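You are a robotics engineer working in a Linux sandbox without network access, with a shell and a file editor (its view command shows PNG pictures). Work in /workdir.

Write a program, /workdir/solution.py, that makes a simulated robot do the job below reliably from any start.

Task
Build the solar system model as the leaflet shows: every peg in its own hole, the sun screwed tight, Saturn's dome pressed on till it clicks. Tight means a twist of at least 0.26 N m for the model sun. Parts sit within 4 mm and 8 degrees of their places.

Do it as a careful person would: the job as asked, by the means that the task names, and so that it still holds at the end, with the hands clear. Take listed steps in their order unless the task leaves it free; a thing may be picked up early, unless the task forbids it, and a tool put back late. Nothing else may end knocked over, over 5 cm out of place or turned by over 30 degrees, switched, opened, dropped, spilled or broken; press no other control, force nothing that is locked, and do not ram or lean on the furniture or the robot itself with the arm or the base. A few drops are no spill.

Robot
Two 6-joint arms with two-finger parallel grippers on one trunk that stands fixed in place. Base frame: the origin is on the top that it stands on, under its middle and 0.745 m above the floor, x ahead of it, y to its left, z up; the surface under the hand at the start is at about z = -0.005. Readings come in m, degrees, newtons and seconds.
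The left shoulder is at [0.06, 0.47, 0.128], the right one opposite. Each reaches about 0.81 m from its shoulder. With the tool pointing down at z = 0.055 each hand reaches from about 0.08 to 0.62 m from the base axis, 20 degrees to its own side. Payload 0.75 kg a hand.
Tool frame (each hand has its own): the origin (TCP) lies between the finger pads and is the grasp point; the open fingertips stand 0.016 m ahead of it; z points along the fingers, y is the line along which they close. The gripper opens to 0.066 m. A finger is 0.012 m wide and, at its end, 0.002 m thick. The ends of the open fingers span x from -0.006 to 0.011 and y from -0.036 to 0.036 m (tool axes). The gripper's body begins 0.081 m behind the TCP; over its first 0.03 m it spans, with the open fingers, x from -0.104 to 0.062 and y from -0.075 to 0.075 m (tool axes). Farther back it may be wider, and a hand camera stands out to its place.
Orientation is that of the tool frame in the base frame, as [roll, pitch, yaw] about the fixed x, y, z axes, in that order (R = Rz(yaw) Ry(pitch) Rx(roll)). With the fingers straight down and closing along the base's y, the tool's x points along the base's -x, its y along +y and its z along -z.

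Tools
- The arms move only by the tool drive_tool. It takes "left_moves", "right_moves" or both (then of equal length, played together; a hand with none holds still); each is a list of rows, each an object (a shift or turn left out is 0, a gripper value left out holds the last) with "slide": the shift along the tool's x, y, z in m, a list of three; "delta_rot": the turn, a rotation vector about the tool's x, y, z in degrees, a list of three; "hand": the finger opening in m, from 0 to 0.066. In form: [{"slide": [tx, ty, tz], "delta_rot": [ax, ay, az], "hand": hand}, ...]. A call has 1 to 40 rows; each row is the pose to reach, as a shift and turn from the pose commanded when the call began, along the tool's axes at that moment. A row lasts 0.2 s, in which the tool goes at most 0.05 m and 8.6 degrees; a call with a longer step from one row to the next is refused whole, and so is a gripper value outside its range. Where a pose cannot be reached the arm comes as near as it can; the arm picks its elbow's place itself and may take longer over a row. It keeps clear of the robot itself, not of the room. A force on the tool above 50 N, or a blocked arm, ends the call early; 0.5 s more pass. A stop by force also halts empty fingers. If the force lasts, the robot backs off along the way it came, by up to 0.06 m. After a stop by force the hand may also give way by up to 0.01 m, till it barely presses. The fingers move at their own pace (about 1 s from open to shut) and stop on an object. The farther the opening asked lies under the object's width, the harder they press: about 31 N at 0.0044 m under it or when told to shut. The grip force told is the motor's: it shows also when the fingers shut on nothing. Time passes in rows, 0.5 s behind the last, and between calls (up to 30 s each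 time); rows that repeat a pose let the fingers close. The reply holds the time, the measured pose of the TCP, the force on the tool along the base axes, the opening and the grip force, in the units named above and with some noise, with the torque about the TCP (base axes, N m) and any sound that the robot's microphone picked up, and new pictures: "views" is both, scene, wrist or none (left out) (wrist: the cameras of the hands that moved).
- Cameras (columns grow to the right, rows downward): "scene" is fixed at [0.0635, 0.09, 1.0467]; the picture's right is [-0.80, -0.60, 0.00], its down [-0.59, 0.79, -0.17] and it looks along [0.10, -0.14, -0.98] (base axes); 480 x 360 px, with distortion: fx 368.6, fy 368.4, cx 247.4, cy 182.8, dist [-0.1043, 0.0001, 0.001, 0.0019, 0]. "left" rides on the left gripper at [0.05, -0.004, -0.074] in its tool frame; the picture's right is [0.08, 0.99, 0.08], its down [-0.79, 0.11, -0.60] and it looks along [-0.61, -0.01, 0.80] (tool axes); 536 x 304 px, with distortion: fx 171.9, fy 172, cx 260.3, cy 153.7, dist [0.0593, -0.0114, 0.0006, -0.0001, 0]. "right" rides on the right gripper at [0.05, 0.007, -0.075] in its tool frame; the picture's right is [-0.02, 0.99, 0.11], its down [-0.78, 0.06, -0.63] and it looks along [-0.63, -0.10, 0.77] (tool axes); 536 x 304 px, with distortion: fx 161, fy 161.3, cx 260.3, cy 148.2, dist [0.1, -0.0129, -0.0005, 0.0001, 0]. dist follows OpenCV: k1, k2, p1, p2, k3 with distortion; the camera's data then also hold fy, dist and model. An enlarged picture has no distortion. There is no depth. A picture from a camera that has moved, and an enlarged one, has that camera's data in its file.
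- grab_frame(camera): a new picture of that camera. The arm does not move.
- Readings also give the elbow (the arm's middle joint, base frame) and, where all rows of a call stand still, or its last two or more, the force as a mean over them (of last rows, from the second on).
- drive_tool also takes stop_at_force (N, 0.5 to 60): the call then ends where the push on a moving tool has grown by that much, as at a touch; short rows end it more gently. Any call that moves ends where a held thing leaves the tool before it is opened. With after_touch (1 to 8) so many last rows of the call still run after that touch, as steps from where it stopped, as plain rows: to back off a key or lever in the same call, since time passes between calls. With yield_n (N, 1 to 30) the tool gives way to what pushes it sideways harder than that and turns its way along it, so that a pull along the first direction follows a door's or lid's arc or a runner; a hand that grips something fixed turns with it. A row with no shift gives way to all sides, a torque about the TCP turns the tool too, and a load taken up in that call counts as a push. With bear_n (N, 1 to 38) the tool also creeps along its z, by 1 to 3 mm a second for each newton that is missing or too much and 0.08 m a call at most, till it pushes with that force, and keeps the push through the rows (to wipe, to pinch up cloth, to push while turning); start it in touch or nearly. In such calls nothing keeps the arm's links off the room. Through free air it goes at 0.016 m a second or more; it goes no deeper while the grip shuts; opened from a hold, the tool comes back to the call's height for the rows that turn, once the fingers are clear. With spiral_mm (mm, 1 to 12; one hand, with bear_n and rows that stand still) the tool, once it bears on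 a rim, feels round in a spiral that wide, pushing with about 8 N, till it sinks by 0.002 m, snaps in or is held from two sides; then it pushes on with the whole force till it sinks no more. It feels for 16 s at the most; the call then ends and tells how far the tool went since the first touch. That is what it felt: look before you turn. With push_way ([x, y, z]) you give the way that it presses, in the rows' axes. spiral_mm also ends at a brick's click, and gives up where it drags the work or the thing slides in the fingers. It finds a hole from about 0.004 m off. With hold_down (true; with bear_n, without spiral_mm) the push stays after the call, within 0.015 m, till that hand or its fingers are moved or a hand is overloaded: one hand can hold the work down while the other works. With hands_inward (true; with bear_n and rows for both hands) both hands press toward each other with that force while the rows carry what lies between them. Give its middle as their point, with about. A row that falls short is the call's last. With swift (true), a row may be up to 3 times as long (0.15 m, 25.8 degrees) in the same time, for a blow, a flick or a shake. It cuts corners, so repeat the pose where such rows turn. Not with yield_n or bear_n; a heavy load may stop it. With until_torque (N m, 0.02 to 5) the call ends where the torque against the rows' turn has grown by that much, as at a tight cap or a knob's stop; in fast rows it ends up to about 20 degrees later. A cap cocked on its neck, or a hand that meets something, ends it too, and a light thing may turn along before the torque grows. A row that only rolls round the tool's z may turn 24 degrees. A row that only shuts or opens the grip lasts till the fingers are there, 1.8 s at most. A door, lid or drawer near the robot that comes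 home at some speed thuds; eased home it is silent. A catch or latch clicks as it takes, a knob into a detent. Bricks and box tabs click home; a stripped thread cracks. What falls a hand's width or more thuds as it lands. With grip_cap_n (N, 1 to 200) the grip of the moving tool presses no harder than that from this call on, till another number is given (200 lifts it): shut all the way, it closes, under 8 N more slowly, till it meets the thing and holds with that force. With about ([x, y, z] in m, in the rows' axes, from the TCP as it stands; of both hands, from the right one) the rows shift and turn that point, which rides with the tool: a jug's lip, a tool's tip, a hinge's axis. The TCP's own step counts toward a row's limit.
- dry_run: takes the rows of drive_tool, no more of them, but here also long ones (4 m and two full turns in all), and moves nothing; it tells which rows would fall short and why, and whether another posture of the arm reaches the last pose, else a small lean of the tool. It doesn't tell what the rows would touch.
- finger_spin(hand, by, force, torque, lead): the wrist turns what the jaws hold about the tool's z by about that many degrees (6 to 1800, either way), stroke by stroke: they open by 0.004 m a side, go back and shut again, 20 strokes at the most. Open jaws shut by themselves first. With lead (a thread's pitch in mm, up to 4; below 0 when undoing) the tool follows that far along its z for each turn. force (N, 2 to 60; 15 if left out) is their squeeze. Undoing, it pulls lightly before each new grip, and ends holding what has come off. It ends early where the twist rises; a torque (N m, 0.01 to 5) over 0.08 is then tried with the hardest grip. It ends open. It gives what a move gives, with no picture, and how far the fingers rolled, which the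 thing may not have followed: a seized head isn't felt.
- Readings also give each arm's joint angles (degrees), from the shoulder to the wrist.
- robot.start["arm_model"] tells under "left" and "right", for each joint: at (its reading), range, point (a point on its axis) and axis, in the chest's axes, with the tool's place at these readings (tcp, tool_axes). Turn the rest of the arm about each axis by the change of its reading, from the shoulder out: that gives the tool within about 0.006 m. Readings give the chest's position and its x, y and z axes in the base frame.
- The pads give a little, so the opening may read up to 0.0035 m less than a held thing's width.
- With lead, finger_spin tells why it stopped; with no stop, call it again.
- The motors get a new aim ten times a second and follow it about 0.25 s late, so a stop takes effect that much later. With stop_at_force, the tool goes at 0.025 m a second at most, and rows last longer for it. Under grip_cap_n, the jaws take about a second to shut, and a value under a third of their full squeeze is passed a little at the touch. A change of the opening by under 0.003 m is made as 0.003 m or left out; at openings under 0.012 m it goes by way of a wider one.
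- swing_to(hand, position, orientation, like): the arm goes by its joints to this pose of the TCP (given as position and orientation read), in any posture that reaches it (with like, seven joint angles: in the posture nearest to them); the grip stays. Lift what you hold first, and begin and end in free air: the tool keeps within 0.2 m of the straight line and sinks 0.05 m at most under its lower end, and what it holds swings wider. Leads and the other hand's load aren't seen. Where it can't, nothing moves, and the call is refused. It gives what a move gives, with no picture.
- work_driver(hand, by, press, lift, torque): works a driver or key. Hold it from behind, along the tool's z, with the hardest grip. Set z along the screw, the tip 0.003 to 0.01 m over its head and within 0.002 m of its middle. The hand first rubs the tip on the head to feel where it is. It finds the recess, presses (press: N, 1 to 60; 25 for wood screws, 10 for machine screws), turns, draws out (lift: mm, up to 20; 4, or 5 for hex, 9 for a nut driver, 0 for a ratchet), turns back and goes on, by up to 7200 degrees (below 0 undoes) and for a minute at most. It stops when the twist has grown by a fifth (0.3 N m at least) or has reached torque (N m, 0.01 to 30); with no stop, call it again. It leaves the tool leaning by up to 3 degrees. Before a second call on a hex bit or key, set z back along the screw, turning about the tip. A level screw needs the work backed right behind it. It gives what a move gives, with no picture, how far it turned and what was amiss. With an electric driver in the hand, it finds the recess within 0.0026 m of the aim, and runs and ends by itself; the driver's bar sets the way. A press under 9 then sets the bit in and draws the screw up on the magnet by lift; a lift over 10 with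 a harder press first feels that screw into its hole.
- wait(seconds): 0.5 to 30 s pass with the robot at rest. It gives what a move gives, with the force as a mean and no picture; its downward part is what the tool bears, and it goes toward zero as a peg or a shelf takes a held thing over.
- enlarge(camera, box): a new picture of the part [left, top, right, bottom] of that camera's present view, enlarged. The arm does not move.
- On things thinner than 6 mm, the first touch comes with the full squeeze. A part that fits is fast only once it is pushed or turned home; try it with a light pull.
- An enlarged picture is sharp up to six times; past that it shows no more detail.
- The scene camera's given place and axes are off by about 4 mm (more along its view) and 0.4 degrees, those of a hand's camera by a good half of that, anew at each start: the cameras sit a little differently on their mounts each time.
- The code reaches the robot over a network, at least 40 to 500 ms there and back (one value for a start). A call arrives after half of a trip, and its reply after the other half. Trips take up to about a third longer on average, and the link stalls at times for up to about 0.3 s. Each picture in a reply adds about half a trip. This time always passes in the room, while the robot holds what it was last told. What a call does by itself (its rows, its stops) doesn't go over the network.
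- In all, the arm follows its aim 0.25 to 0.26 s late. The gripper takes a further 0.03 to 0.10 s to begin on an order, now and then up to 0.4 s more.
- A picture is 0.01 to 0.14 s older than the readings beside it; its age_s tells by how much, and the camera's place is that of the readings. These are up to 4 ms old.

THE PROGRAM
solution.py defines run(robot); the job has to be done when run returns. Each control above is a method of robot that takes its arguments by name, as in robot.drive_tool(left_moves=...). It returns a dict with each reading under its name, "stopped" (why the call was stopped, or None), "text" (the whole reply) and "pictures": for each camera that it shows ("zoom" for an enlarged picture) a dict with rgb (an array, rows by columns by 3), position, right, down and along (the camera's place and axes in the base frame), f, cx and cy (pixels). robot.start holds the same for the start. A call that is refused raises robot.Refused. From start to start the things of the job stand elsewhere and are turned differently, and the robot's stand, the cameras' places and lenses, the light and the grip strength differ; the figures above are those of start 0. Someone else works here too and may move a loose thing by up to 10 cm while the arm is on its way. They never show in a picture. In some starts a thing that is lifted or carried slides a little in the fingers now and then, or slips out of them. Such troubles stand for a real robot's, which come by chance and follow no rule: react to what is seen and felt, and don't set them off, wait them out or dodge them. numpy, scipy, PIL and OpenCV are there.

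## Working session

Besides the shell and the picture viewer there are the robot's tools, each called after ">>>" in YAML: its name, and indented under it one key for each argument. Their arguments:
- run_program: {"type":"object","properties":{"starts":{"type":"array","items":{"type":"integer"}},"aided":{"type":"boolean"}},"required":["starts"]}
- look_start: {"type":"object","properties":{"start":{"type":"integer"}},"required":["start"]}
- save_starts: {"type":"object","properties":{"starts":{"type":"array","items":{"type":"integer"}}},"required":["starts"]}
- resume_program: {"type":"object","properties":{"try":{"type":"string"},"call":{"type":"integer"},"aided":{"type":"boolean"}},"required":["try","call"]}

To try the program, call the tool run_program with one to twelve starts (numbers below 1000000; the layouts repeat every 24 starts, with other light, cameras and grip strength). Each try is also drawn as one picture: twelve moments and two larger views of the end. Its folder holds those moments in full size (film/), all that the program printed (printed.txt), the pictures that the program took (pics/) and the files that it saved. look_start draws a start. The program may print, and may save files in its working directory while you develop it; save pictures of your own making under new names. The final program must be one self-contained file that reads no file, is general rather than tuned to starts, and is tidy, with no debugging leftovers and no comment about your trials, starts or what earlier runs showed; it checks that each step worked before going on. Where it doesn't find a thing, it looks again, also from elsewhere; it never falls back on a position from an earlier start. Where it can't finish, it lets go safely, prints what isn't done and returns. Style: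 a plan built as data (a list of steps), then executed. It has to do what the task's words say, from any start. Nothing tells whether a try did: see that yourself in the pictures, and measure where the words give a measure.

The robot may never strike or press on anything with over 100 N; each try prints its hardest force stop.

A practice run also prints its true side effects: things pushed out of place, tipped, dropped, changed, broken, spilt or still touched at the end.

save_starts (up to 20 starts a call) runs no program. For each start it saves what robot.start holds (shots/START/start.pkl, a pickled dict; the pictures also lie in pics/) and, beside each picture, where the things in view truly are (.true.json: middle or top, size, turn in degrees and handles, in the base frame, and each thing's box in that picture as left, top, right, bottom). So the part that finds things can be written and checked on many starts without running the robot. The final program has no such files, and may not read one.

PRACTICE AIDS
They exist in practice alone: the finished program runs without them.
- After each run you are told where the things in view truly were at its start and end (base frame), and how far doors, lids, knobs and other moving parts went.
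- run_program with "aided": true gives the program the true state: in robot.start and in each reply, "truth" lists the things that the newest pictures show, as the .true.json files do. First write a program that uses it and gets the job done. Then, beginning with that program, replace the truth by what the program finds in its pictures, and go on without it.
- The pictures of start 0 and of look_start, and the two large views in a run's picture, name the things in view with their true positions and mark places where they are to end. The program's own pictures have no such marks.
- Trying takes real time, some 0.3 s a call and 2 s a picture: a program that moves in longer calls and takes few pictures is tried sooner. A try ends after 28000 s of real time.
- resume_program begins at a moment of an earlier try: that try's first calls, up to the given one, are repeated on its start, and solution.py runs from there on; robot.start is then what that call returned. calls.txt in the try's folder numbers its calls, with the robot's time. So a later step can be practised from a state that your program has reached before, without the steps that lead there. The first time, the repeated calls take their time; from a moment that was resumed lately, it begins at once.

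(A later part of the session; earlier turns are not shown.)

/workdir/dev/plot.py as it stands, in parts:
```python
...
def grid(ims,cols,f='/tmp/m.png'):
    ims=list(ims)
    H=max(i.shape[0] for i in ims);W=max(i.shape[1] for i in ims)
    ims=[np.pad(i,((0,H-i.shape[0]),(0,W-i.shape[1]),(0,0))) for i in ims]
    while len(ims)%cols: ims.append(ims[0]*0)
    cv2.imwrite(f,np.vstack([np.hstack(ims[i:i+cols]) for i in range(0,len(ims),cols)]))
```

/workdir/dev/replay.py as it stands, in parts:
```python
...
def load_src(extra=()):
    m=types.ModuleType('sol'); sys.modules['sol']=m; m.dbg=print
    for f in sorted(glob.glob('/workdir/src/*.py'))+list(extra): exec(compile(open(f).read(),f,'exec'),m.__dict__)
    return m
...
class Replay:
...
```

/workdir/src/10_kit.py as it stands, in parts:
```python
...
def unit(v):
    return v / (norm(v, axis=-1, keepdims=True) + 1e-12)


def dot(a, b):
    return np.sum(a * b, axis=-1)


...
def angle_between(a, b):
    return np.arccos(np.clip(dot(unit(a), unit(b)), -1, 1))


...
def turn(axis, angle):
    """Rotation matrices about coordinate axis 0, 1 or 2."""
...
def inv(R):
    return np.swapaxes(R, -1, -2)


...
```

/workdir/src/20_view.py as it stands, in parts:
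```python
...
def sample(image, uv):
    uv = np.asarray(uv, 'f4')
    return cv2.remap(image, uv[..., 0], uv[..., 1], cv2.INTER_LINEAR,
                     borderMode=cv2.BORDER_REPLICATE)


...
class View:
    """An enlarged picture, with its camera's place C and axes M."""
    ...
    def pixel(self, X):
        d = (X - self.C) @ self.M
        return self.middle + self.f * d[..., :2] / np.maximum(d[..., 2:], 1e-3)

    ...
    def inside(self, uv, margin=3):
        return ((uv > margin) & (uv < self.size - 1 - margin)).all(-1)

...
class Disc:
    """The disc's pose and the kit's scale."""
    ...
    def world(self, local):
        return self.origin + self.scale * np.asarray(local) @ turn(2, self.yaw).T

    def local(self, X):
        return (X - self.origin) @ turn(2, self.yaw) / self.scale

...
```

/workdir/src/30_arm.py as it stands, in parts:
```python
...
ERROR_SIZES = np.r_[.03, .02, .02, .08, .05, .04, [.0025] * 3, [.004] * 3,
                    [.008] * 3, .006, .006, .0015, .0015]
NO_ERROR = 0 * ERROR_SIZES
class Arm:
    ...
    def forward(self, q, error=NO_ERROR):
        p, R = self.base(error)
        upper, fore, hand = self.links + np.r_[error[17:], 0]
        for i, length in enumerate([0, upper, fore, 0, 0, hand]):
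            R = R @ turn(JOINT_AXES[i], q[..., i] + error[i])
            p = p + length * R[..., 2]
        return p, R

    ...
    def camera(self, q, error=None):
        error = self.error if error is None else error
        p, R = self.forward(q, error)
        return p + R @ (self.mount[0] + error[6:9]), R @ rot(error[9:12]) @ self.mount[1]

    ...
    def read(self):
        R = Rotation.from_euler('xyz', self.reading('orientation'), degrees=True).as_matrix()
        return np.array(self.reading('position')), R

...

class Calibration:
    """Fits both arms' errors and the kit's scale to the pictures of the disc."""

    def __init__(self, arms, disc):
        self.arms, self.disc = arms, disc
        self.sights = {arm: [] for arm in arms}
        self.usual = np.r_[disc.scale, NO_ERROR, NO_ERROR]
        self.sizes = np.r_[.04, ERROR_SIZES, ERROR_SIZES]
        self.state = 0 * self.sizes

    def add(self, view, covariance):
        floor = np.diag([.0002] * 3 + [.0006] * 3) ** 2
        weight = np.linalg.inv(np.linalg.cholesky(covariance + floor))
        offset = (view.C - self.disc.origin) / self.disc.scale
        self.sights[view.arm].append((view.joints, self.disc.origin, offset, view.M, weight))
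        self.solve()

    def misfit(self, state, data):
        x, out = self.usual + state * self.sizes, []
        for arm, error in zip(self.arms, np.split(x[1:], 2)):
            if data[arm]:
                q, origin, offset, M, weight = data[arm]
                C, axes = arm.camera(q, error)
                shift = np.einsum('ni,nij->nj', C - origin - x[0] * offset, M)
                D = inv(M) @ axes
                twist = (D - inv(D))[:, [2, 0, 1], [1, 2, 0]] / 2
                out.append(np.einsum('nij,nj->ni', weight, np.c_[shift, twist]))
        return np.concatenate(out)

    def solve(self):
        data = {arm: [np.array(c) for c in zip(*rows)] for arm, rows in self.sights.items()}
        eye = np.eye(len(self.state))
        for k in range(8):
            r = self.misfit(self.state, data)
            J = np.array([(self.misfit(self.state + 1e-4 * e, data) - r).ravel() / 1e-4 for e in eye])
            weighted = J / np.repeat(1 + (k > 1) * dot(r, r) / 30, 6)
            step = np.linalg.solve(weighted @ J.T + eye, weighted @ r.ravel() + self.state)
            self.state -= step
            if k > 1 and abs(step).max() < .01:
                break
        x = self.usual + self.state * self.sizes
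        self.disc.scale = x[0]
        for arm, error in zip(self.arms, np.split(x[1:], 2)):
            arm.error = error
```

View /workdir/start0/pics/000_scene.png

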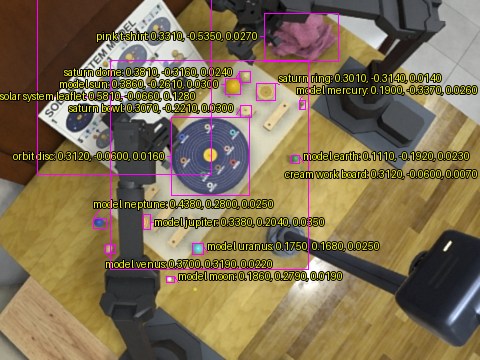

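View /workdir/start0/pics/000_left.png

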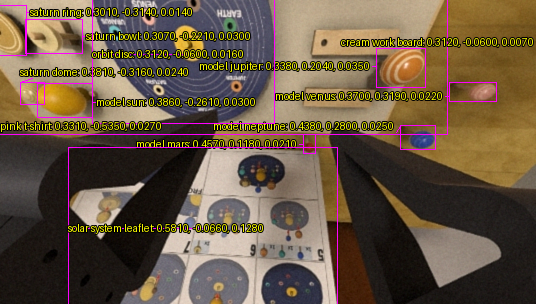

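```bash
cd /workdir && python3 - <<'E'
s=open('src/30_arm.py').read()
i=s.index('class Calibration:')
s=s[:i]+'''class Calibration:
    """Fits both arms' errors, the disc's pose and the kit's scale to pictures of the disc."""

    def __init__(self, arms, disc):
        self.arms, self.disc = arms, disc
        self.sights = {arm: [] for arm in arms}
        self.usual = np.r_[disc.origin, disc.yaw, disc.scale, NO_ERROR, NO_ERROR]
        self.sizes = np.r_[.05, .05, .02, .2, .04, ERROR_SIZES, ERROR_SIZES]
        self.state = 0 * self.sizes

    def add(self, view, covariance):
        floor = np.diag([.0002] * 3 + [.0006] * 3) ** 2
        weight = np.linalg.inv(np.linalg.cholesky(covariance + floor))
        self.sights[view.arm].append((view.joints, self.disc.local(view.C),
                                      turn(2, -self.disc.yaw) @ view.M, weight))
        self.solve()

    def apply(self, state):
        x = self.usual + state * self.sizes
        self.disc.origin, self.disc.yaw, self.disc.scale = x[:3], x[3], x[4]
        for arm, error in zip(self.arms, np.split(x[5:], 2)):
            arm.error = error

    def misfit(self, state, data):
        self.apply(state)
        out = []
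        for arm, (q, place, axes, weight) in data.items():
            C, M = arm.camera(q)
            seen = turn(2, self.disc.yaw) @ axes
            shift = np.einsum('ni,nij->nj', C - self.disc.world(place), seen)
            D = inv(seen) @ M
            twist = (D - inv(D))[:, [2, 0, 1], [1, 2, 0]] / 2
            out.append(np.einsum('nij,nj->ni', weight, np.c_[shift, twist]))
        return np.concatenate(out)

    def solve(self):
        data = {arm: [np.array(c) for c in zip(*rows)] for arm, rows in self.sights.items() if rows}
        eye = np.eye(len(self.state))
        for k in range(8):
            r = self.misfit(self.state, data)
            J = np.array([(self.misfit(self.state + 1e-4 * e, data) - r).ravel() / 1e-4 for e in eye])
            weighted = J / np.repeat(1 + (k > 1) * dot(r, r) / 30, 6)
            step = np.linalg.solve(weighted @ J.T + eye, weighted @ r.ravel() + self.state)
            self.state -= step
            if k > 1 and abs(step).max() < .01:
                break
        self.apply(self.state)
'''
open('src/30_arm.py','w').write(s)
E
cat > dev/cache.py <<'E'
import sys,pickle,glob; sys.path.insert(0,'/workdir/dev')
from replay import *
def build(run):
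    m=load_src(['/workdir/exp/e4.py']); m.dbg=lambda *a:None
    r=Replay(run)
    try: m.run(r)
    except End as e: print('end',e)
    for v in r.views: v.place()
    d=r.cal.disc
    out=dict(views=[dict(rgb=v.rgb,f=v.f,middle=v.middle,size=v.size,C=v.C,M=v.M,side=v.arm.side,joints=v.joints,opening=v.opening,tool=v.arm.forward(v.joints,v.arm.error)) for v in r.views],disc=(d.origin,d.yaw,d.scale),truth=r.truth)
    pickle.dump(out,open('/tmp/ds_%s.pkl'%run.split('start')[-1],'wb'))
    t=r.truth['disc']; print(run[-8:],d.origin,round(d.yaw/m.DEG,1),round(d.scale*.24,4),t['centre'],t['yaw'],t['size'],t['foot_top_z'],[a.error[12:15].round(4) for a in r.cal.arms])
def load(m,n):
    D=pickle.load(open('/tmp/ds_%s.pkl'%n,'rb')); vs=[]
    for d in D['views']:
        v=m.View.__new__(m.View); v.__dict__.update(d); vs.append(v)
    return vs,m.Disc(*D['disc']),D['truth']
SETS=[14,25,50,52,53,54,55,56,57,59,60,67,68,69]
if __name__=='__main__':
    for run in sorted(glob.glob('/workdir/runs/00[89]_*')): build(run)
E
time python3 dev/cache.py 2>&1 | cut -c1-220
```

```text
_start14 [0.3425 0.0428 0.0235] -93.8 0.2335 [0.339, 0.047, 0.02] -93.0 [0.234, 0.234, 0.031] [0.004, 0.036] [array([0.002 , 0.0005, 0.0003]), array([-0.0017, -0.0001, -0.0009])]
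_start25 [ 0.2935 -0.0069  0.016 ] -84.1 0.221 [0.301, -0.012, 0.012] -85.0 [0.222, 0.222, 0.03] [-0.003, 0.027] [array([-0.0025,  0.0005,  0.0002]), array([ 0.0023, -0.0011,  0.0004])]
_start50 [0.3505 0.0345 0.0241] -96.7 0.2386 [0.35, 0.037, 0.019] -96.0 [0.239, 0.239, 0.032] [0.003, 0.035] [array([-0.0007,  0.0031,  0.0001]), array([ 0.0011, -0.0027, -0.0007])]
_start52 [ 0.3134 -0.0443  0.0223] -91.5 0.2296 [0.316, -0.045, 0.019] -92.0 [0.23, 0.23, 0.031] [0.004, 0.034] [array([ 0.0015,  0.0035, -0.001 ]), array([-0.0008, -0.0036,  0.0007])]
_start53 [ 0.2648 -0.068   0.0198] -88.4 0.2252 [0.266, -0.067, 0.016] -88.0 [0.226, 0.226, 0.03] [0.001, 0.031] [array([ 0.0002, -0.0004, -0.0004]), array([-0.0001,  0.0004,  0.0004])]
_start54 [0.325  0.0334 0.0212] -92.5 0.233 [0.324, 0.031, 0.018] -93.0 [0.233, 0.233, 0.031] [0.002, 0.033] [array([-0.0006,  0.0013, -0.0005]), array([ 0.0005, -0.0014,  0.0003])]
_start55 [ 0.3166 -0.0698  0.0186] -91.7 0.2376 [0.315, -0.07, 0.014] -92.0 [0.238, 0.238, 0.032] [-0.002, 0.03] [array([ 0.0007, -0.0009, -0.0005]), array([-0.0008,  0.0009,  0.0007])]
_start56 [ 0.331  -0.0332  0.0177] -83.3 0.2299 [0.327, -0.032, 0.014] -83.0 [0.23, 0.23, 0.031] [-0.001, 0.03] [array([-0.0001, -0.0011, -0.0001]), array([-0.0002,  0.0012,  0.0004])]
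_start57 [ 0.2935 -0.0255  0.0171] -84.4 0.2289 [0.291, -0.026, 0.013] -85.0 [0.229, 0.229, 0.031] [-0.002, 0.028] [array([ 0.002 , -0.0005,  0.0001]), array([-0.002 ,  0.0003,  0.0004])]
_start59 [0.3342 0.0247 0.0242] -92.9 0.2319 [0.337, 0.023, 0.021] -93.0 [0.232, 0.232, 0.031] [0.005, 0.036] [array([-0.0006, -0.0018, -0.0007]), array([0.0005, 0.0017, 0.    ])]
_start60 [0.3383 0.0609 0.0212] -88.1 0.2302 [0.335, 0.064, 0.017] -88.0 [0.231, 0.231, 0.031] [0.002, 0.032] [array([ 0.0005,  0.0019, -0.0005]), array([-0.0002, -0.0015,  0.0003])]
_start67 [ 0.2897 -0.0566  0.0167] -93.5 0.2306 [0.294, -0.058, 0.013] -94.0 [0.231, 0.231, 0.031] [-0.002, 0.029] [array([-0.0006,  0.0025,  0.0012]), array([ 0.0008, -0.0027, -0.0007])]
_start68 [0.357  0.0602 0.0221] -92.5 0.2223 [0.353, 0.059, 0.019] -93.0 [0.223, 0.223, 0.03] [0.004, 0.034] [array([ 0.    , -0.0012, -0.0004]), array([-0.0003,  0.0012,  0.0001])]
_start69 [0.3359 0.0413 0.0206] -90.9 0.2393 [0.333, 0.04, 0.016] -91.0 [0.24, 0.24, 0.032] [0.0, 0.032] [array([0.0017, 0.0015, 0.0002]), array([-0.0015, -0.0014, -0.0003])]
real	0m42.855s
user	0m39.025s
sys	0m3.676s
```

```bash
cd /workdir && cat > exp/crop.py <<'E'
import sys; sys.path.insert(0,'/workdir/dev')
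from cache import *; import plot
m=load_src(); n=int(sys.argv[1]); vs,disc,T=load(m,n)
ims=[]
for name in sys.argv[2:]:
    c=np.array(T[name]['centre'])-T['disc']['centre']+disc.origin-[0,0,.004]
    cand=[]
    for v in vs:
        uv=v.pixel(c); d=np.linalg.norm(c-v.C); w=v.f*.045/((c-v.C)@v.M[:,2])
        if v.inside(uv,w*.8): cand.append((m.angle_between(v.C-c,m.UP),v,uv,w))
    cand.sort(key=lambda t:t[0])
    for i in np.linspace(0,len(cand)-1,7).astype(int):
        a,v,uv,w=cand[i]
        z=m.unit(c-v.C); x=m.unit(np.cross(z,m.UP)); y=np.cross(z,x); g=np.linspace(-.045,.045,200)
        im=m.sample(v.rgb,v.pixel(c+g[None,:,None]*x+g[:,None,None]*y))[:,:,::-1].copy(); cv2.putText(im,'%s %.0f'%(name,a/m.DEG),(2,12),0,.45,(255,255,255)); ims.append(im)
plot.grid(ims,7)
E
python3 exp/crop.py 50 sun bowl dome ring moon jupiter
```

```text
(no output)
```

View /tmp/m.png

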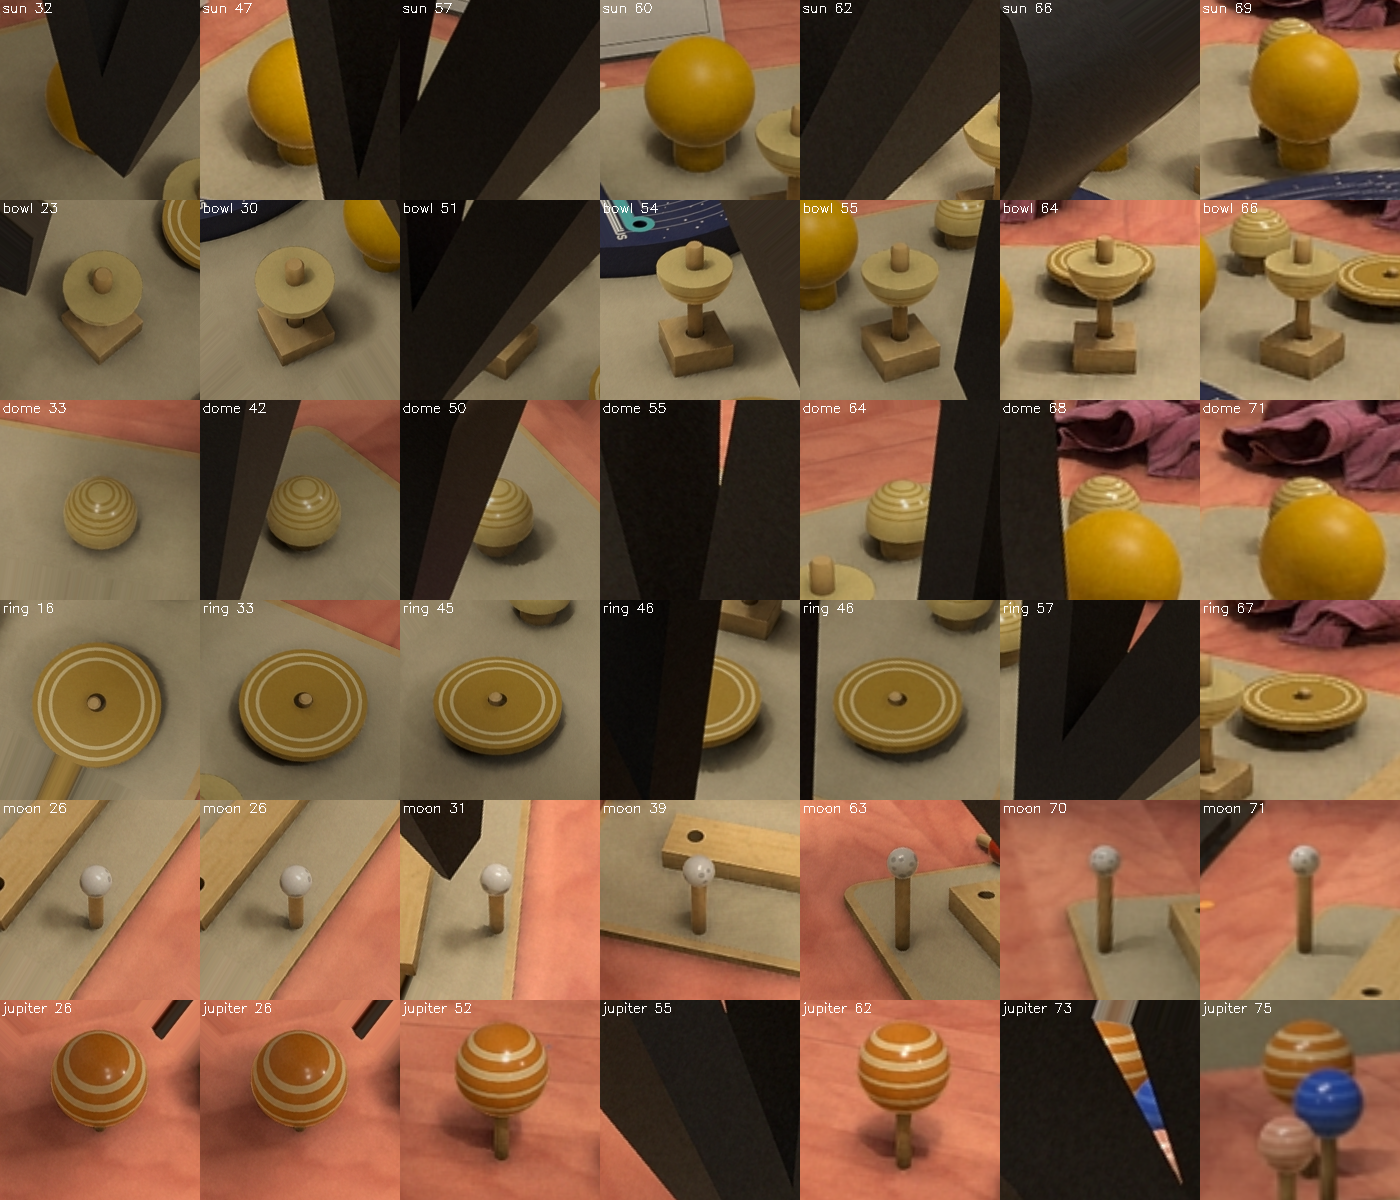

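```bash
cd /workdir && cat > exp/fing.py <<'E'
import sys; sys.path.insert(0,'/workdir/dev')
from cache import *; import plot
m=load_src(); ims=[]
for n,k in((50,0),(53,77),(67,14),(60,98)):
    vs,disc,T=load(m,n)
    for sg in (1,-1):
        xs=np.arange(-.06,.06,.0003); zs=np.arange(-.09,.03,.0003)
        X=np.stack(np.broadcast_arrays(xs[None,:],sg*.033,zs[:,None]),-1)
        im=np.zeros(X.shape,'u1')+np.uint8([0,0,90])
        for v in vs[k:k+7]:
            p,R=v.tool; uv=v.pixel(p+X@R.T); ok=v.inside(uv)&(((p+X@R.T)-v.C)@v.M[:,2]>.005); im[ok]=m.sample(v.rgb,uv)[ok]
        im=(255*(im/255.)**.5).astype('u1')[:,:,::-1].copy()
        for t in np.arange(0,400,400/12): cv2.line(im,(int(t),0),(int(t),399),(0,255,0) if abs(t-200)<1 else (90,90,90),1); cv2.line(im,(0,int(t)),(399,int(t)),(0,255,0) if abs(t-300)<1 else (90,90,90),1)
        ims.append(im)
plot.grid(ims,4)
E
python3 exp/fing.py
```

```text
(no output)
```

View /tmp/m.png

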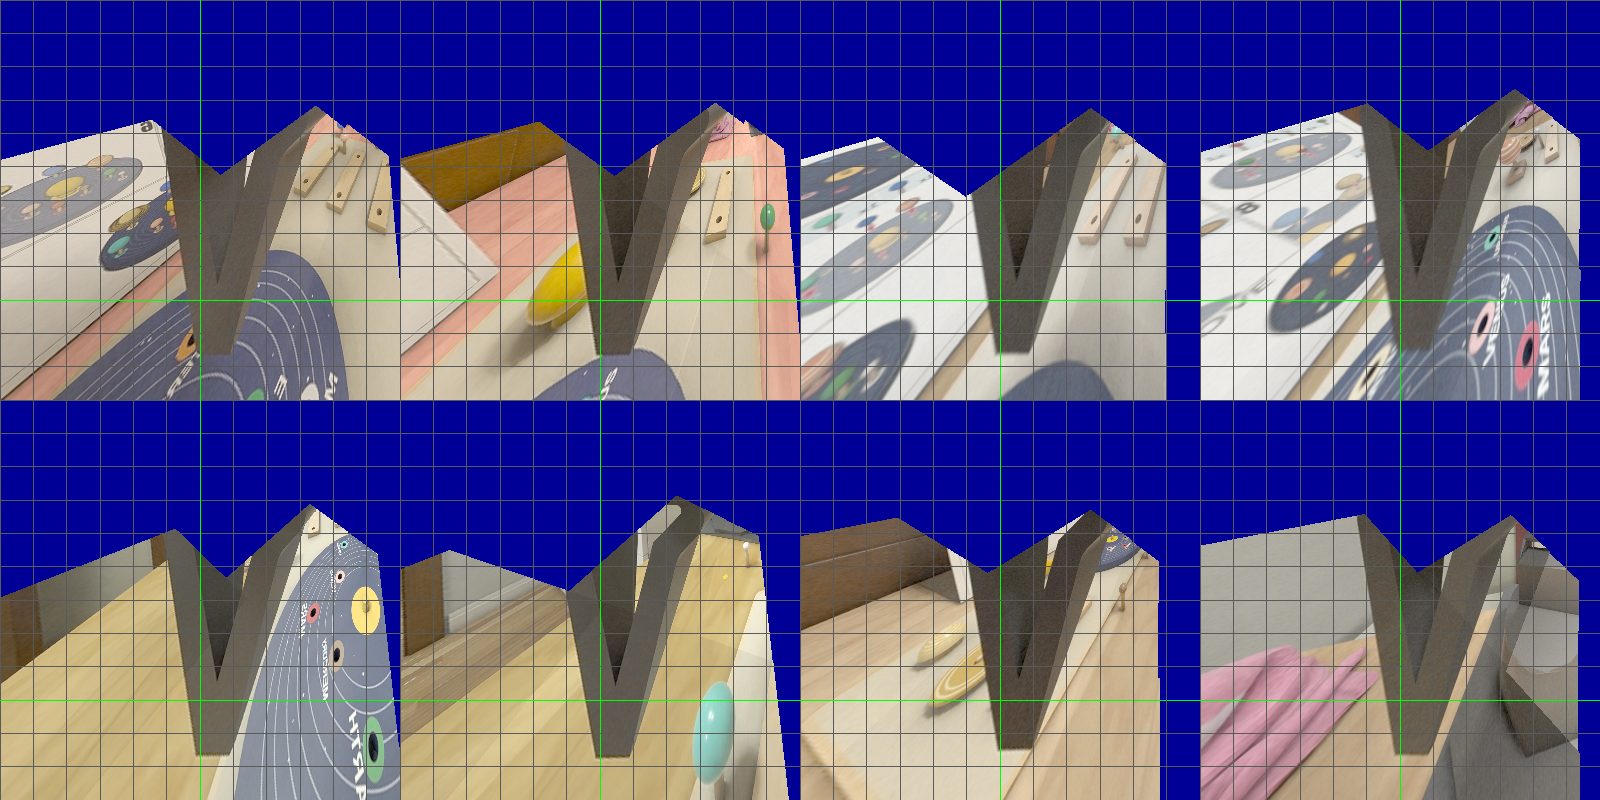

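```bash
cd /workdir && python3 - <<'E'
import json,glob,numpy as np
# distribution of lying things and surfaces
for n in list(range(28))+[48,49]:
    T={}
    for f in glob.glob(f'shots/{n}/pics/*.true.json'):
        for t in json.load(open(f))['things']: T[t['name'].split()[-1]]=t
    d=T['disc']; s=d['size'][0]/.24; z0=d['foot_top_z'][0]; y=np.radians(d['yaw']); R=np.array([[np.cos(y),np.sin(y)],[-np.sin(y),np.cos(y)]])
    o=[]
    for k,t in T.items():
        if 'tilt' in t and (t['tilt']>1 or k in('sun','bowl','ring','dome')):
            l=R@(np.array(t['centre'][:2])-d['centre'][:2])/s
            o.append(f"{k[:4]}({l[0]*1000:.0f},{l[1]*1000:.0f})t{t['tilt']:.0f}z{(t['foot_top_z'][0]-z0)*1000:.0f}")
    print(n,' '.join(o))
E
```

```text
0 bowl(171,-2)t0z0 ring(270,-7)t0z11 sun(212,82)t0z0 dome(271,78)t0z13
1 venu(-246,167)t80z-17 bowl(195,40)t0z0 ring(270,-3)t0z11 sun(191,117)t73z-19 dome(269,82)t0z13
2 mars(-321,-43)t78z-11 bowl(190,-5)t0z0 ring(271,-5)t0z12 sun(169,59)t0z0 dome(270,79)t0z14
3 bowl(190,-3)t0z0 ring(270,-3)t0z12 sun(202,72)t0z0 dome(269,83)t0z14
4 bowl(-212,131)t0z0 ring(270,-4)t0z11 sun(211,66)t0z0 dome(270,81)t0z13
5 bowl(-311,-16)t0z0 ring(270,-6)t0z11 sun(186,103)t73z-11 dome(269,78)t0z13
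6 bowl(153,-8)t0z0 ring(270,-3)t0z12 sun(186,144)t53z-16 dome(270,82)t0z14
7 bowl(164,2)t0z0 ring(270,-4)t0z12 sun(162,135)t53z-17 dome(270,81)t0z14
8 bowl(-150,33)t0z0 ring(271,-6)t0z11 sun(207,64)t0z0 dome(270,79)t0z13
9 bowl(169,-8)t0z0 moon(-329,-113)t79z-10 ring(271,-3)t0z11 sun(193,130)t56z-18 dome(270,82)t0z13
10 bowl(153,-13)t0z0 ring(270,-2)t0z11 sun(155,95)t73z-17 dome(269,81)t0z13
11 bowl(209,6)t0z0 ring(271,-5)t0z12 sun(162,77)t0z0 dome(270,79)t0z14
12 venu(-359,56)t80z-18 bowl(155,11)t0z0 ring(269,-4)t0z11 sun(153,92)t73z-18 dome(269,81)t0z13
13 bowl(190,-5)t0z0 ring(270,-5)t0z11 sun(130,59)t73z-12 dome(270,81)t0z13
14 bowl(153,28)t0z0 ring(269,-7)t0z12 sun(166,132)t73z-17 dome(270,77)t0z14
15 bowl(174,-26)t0z0 ring(270,-6)t0z12 sun(230,69)t73z-11 dome(271,79)t0z14
16 bowl(154,4)t0z0 ring(270,-4)t0z12 sun(225,113)t73z-18 dome(270,81)t0z14
17 bowl(213,24)t0z0 ring(270,-3)t0z11 sun(164,81)t0z0 dome(270,81)t0z13
18 bowl(183,13)t0z0 ring(270,-5)t0z11 sun(120,95)t73z-19 dome(270,80)t0z13
19 bowl(169,59)t0z0 ring(270,-3)t0z11 sun(184,137)t54z-19 dome(269,81)t0z13
20 bowl(-306,-46)t0z0 ring(270,-3)t0z11 sun(172,91)t0z0 dome(269,82)t0z13
21 venu(-363,45)t80z-16 bowl(189,-6)t0z0 ring(269,-4)t0z12 sun(177,48)t73z-20 dome(270,79)t0z14
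22 bowl(190,-5)t0z0 ring(269,-5)t0z12 sun(211,85)t0z0 dome(270,80)t0z14
23 bowl(190,-5)t0z0 ring(270,-4)t0z11 sun(189,102)t73z-14 dome(269,80)t0z13
24 bowl(171,-2)t0z0 ring(270,-7)t0z11 sun(212,82)t0z0 dome(271,78)t0z13
25 venu(-246,155)t88z-11 bowl(195,40)t0z0 ring(269,-3)t0z11 sun(198,114)t73z-16 dome(269,82)t0z13
26 mars(-331,-41)t74z-13 bowl(190,-5)t0z0 ring(271,-5)t0z12 sun(169,59)t0z0 dome(270,79)t0z14
27 bowl(190,-3)t0z0 ring(270,-3)t0z12 sun(202,72)t0z0 dome(269,83)t0z14
48 bowl(171,-2)t0z0 ring(270,-7)t0z11 sun(212,82)t0z0 dome(271,79)t0z13
49 venu(-246,167)t80z-17 bowl(195,40)t0z0 ring(269,-3)t0z11 sun(206,109)t73z-10 dome(269,82)t0z13
```

```bash
cd /workdir && python3 - <<'E'
import sys; sys.path.insert(0,'/workdir/dev')
from cache import *
m=load_src()
for n in SETS:
    vs,d,T=load(m,n); print(n,[(k,t['tilt']) for k,t in T.items() if t.get('tilt',0)>1],len(T))
E
python3 exp/crop.py 57 sun mercury venus mars earth moon
```

```text
14 [('sun', 73)] 16
25 [('venus', 88), ('sun', 73)] 16
50 [('mars', 74)] 16
52 [] 16
53 [('sun', 73)] 16
54 [('sun', 53)] 16
55 [('sun', 53)] 16
56 [] 16
57 [('moon', 81), ('sun', 54)] 16
59 [] 16
60 [('venus', 80), ('sun', 73)] 16
67 [('sun', 53)] 16
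68 [] 16
69 [('venus', 88), ('sun', 73)] 16
```

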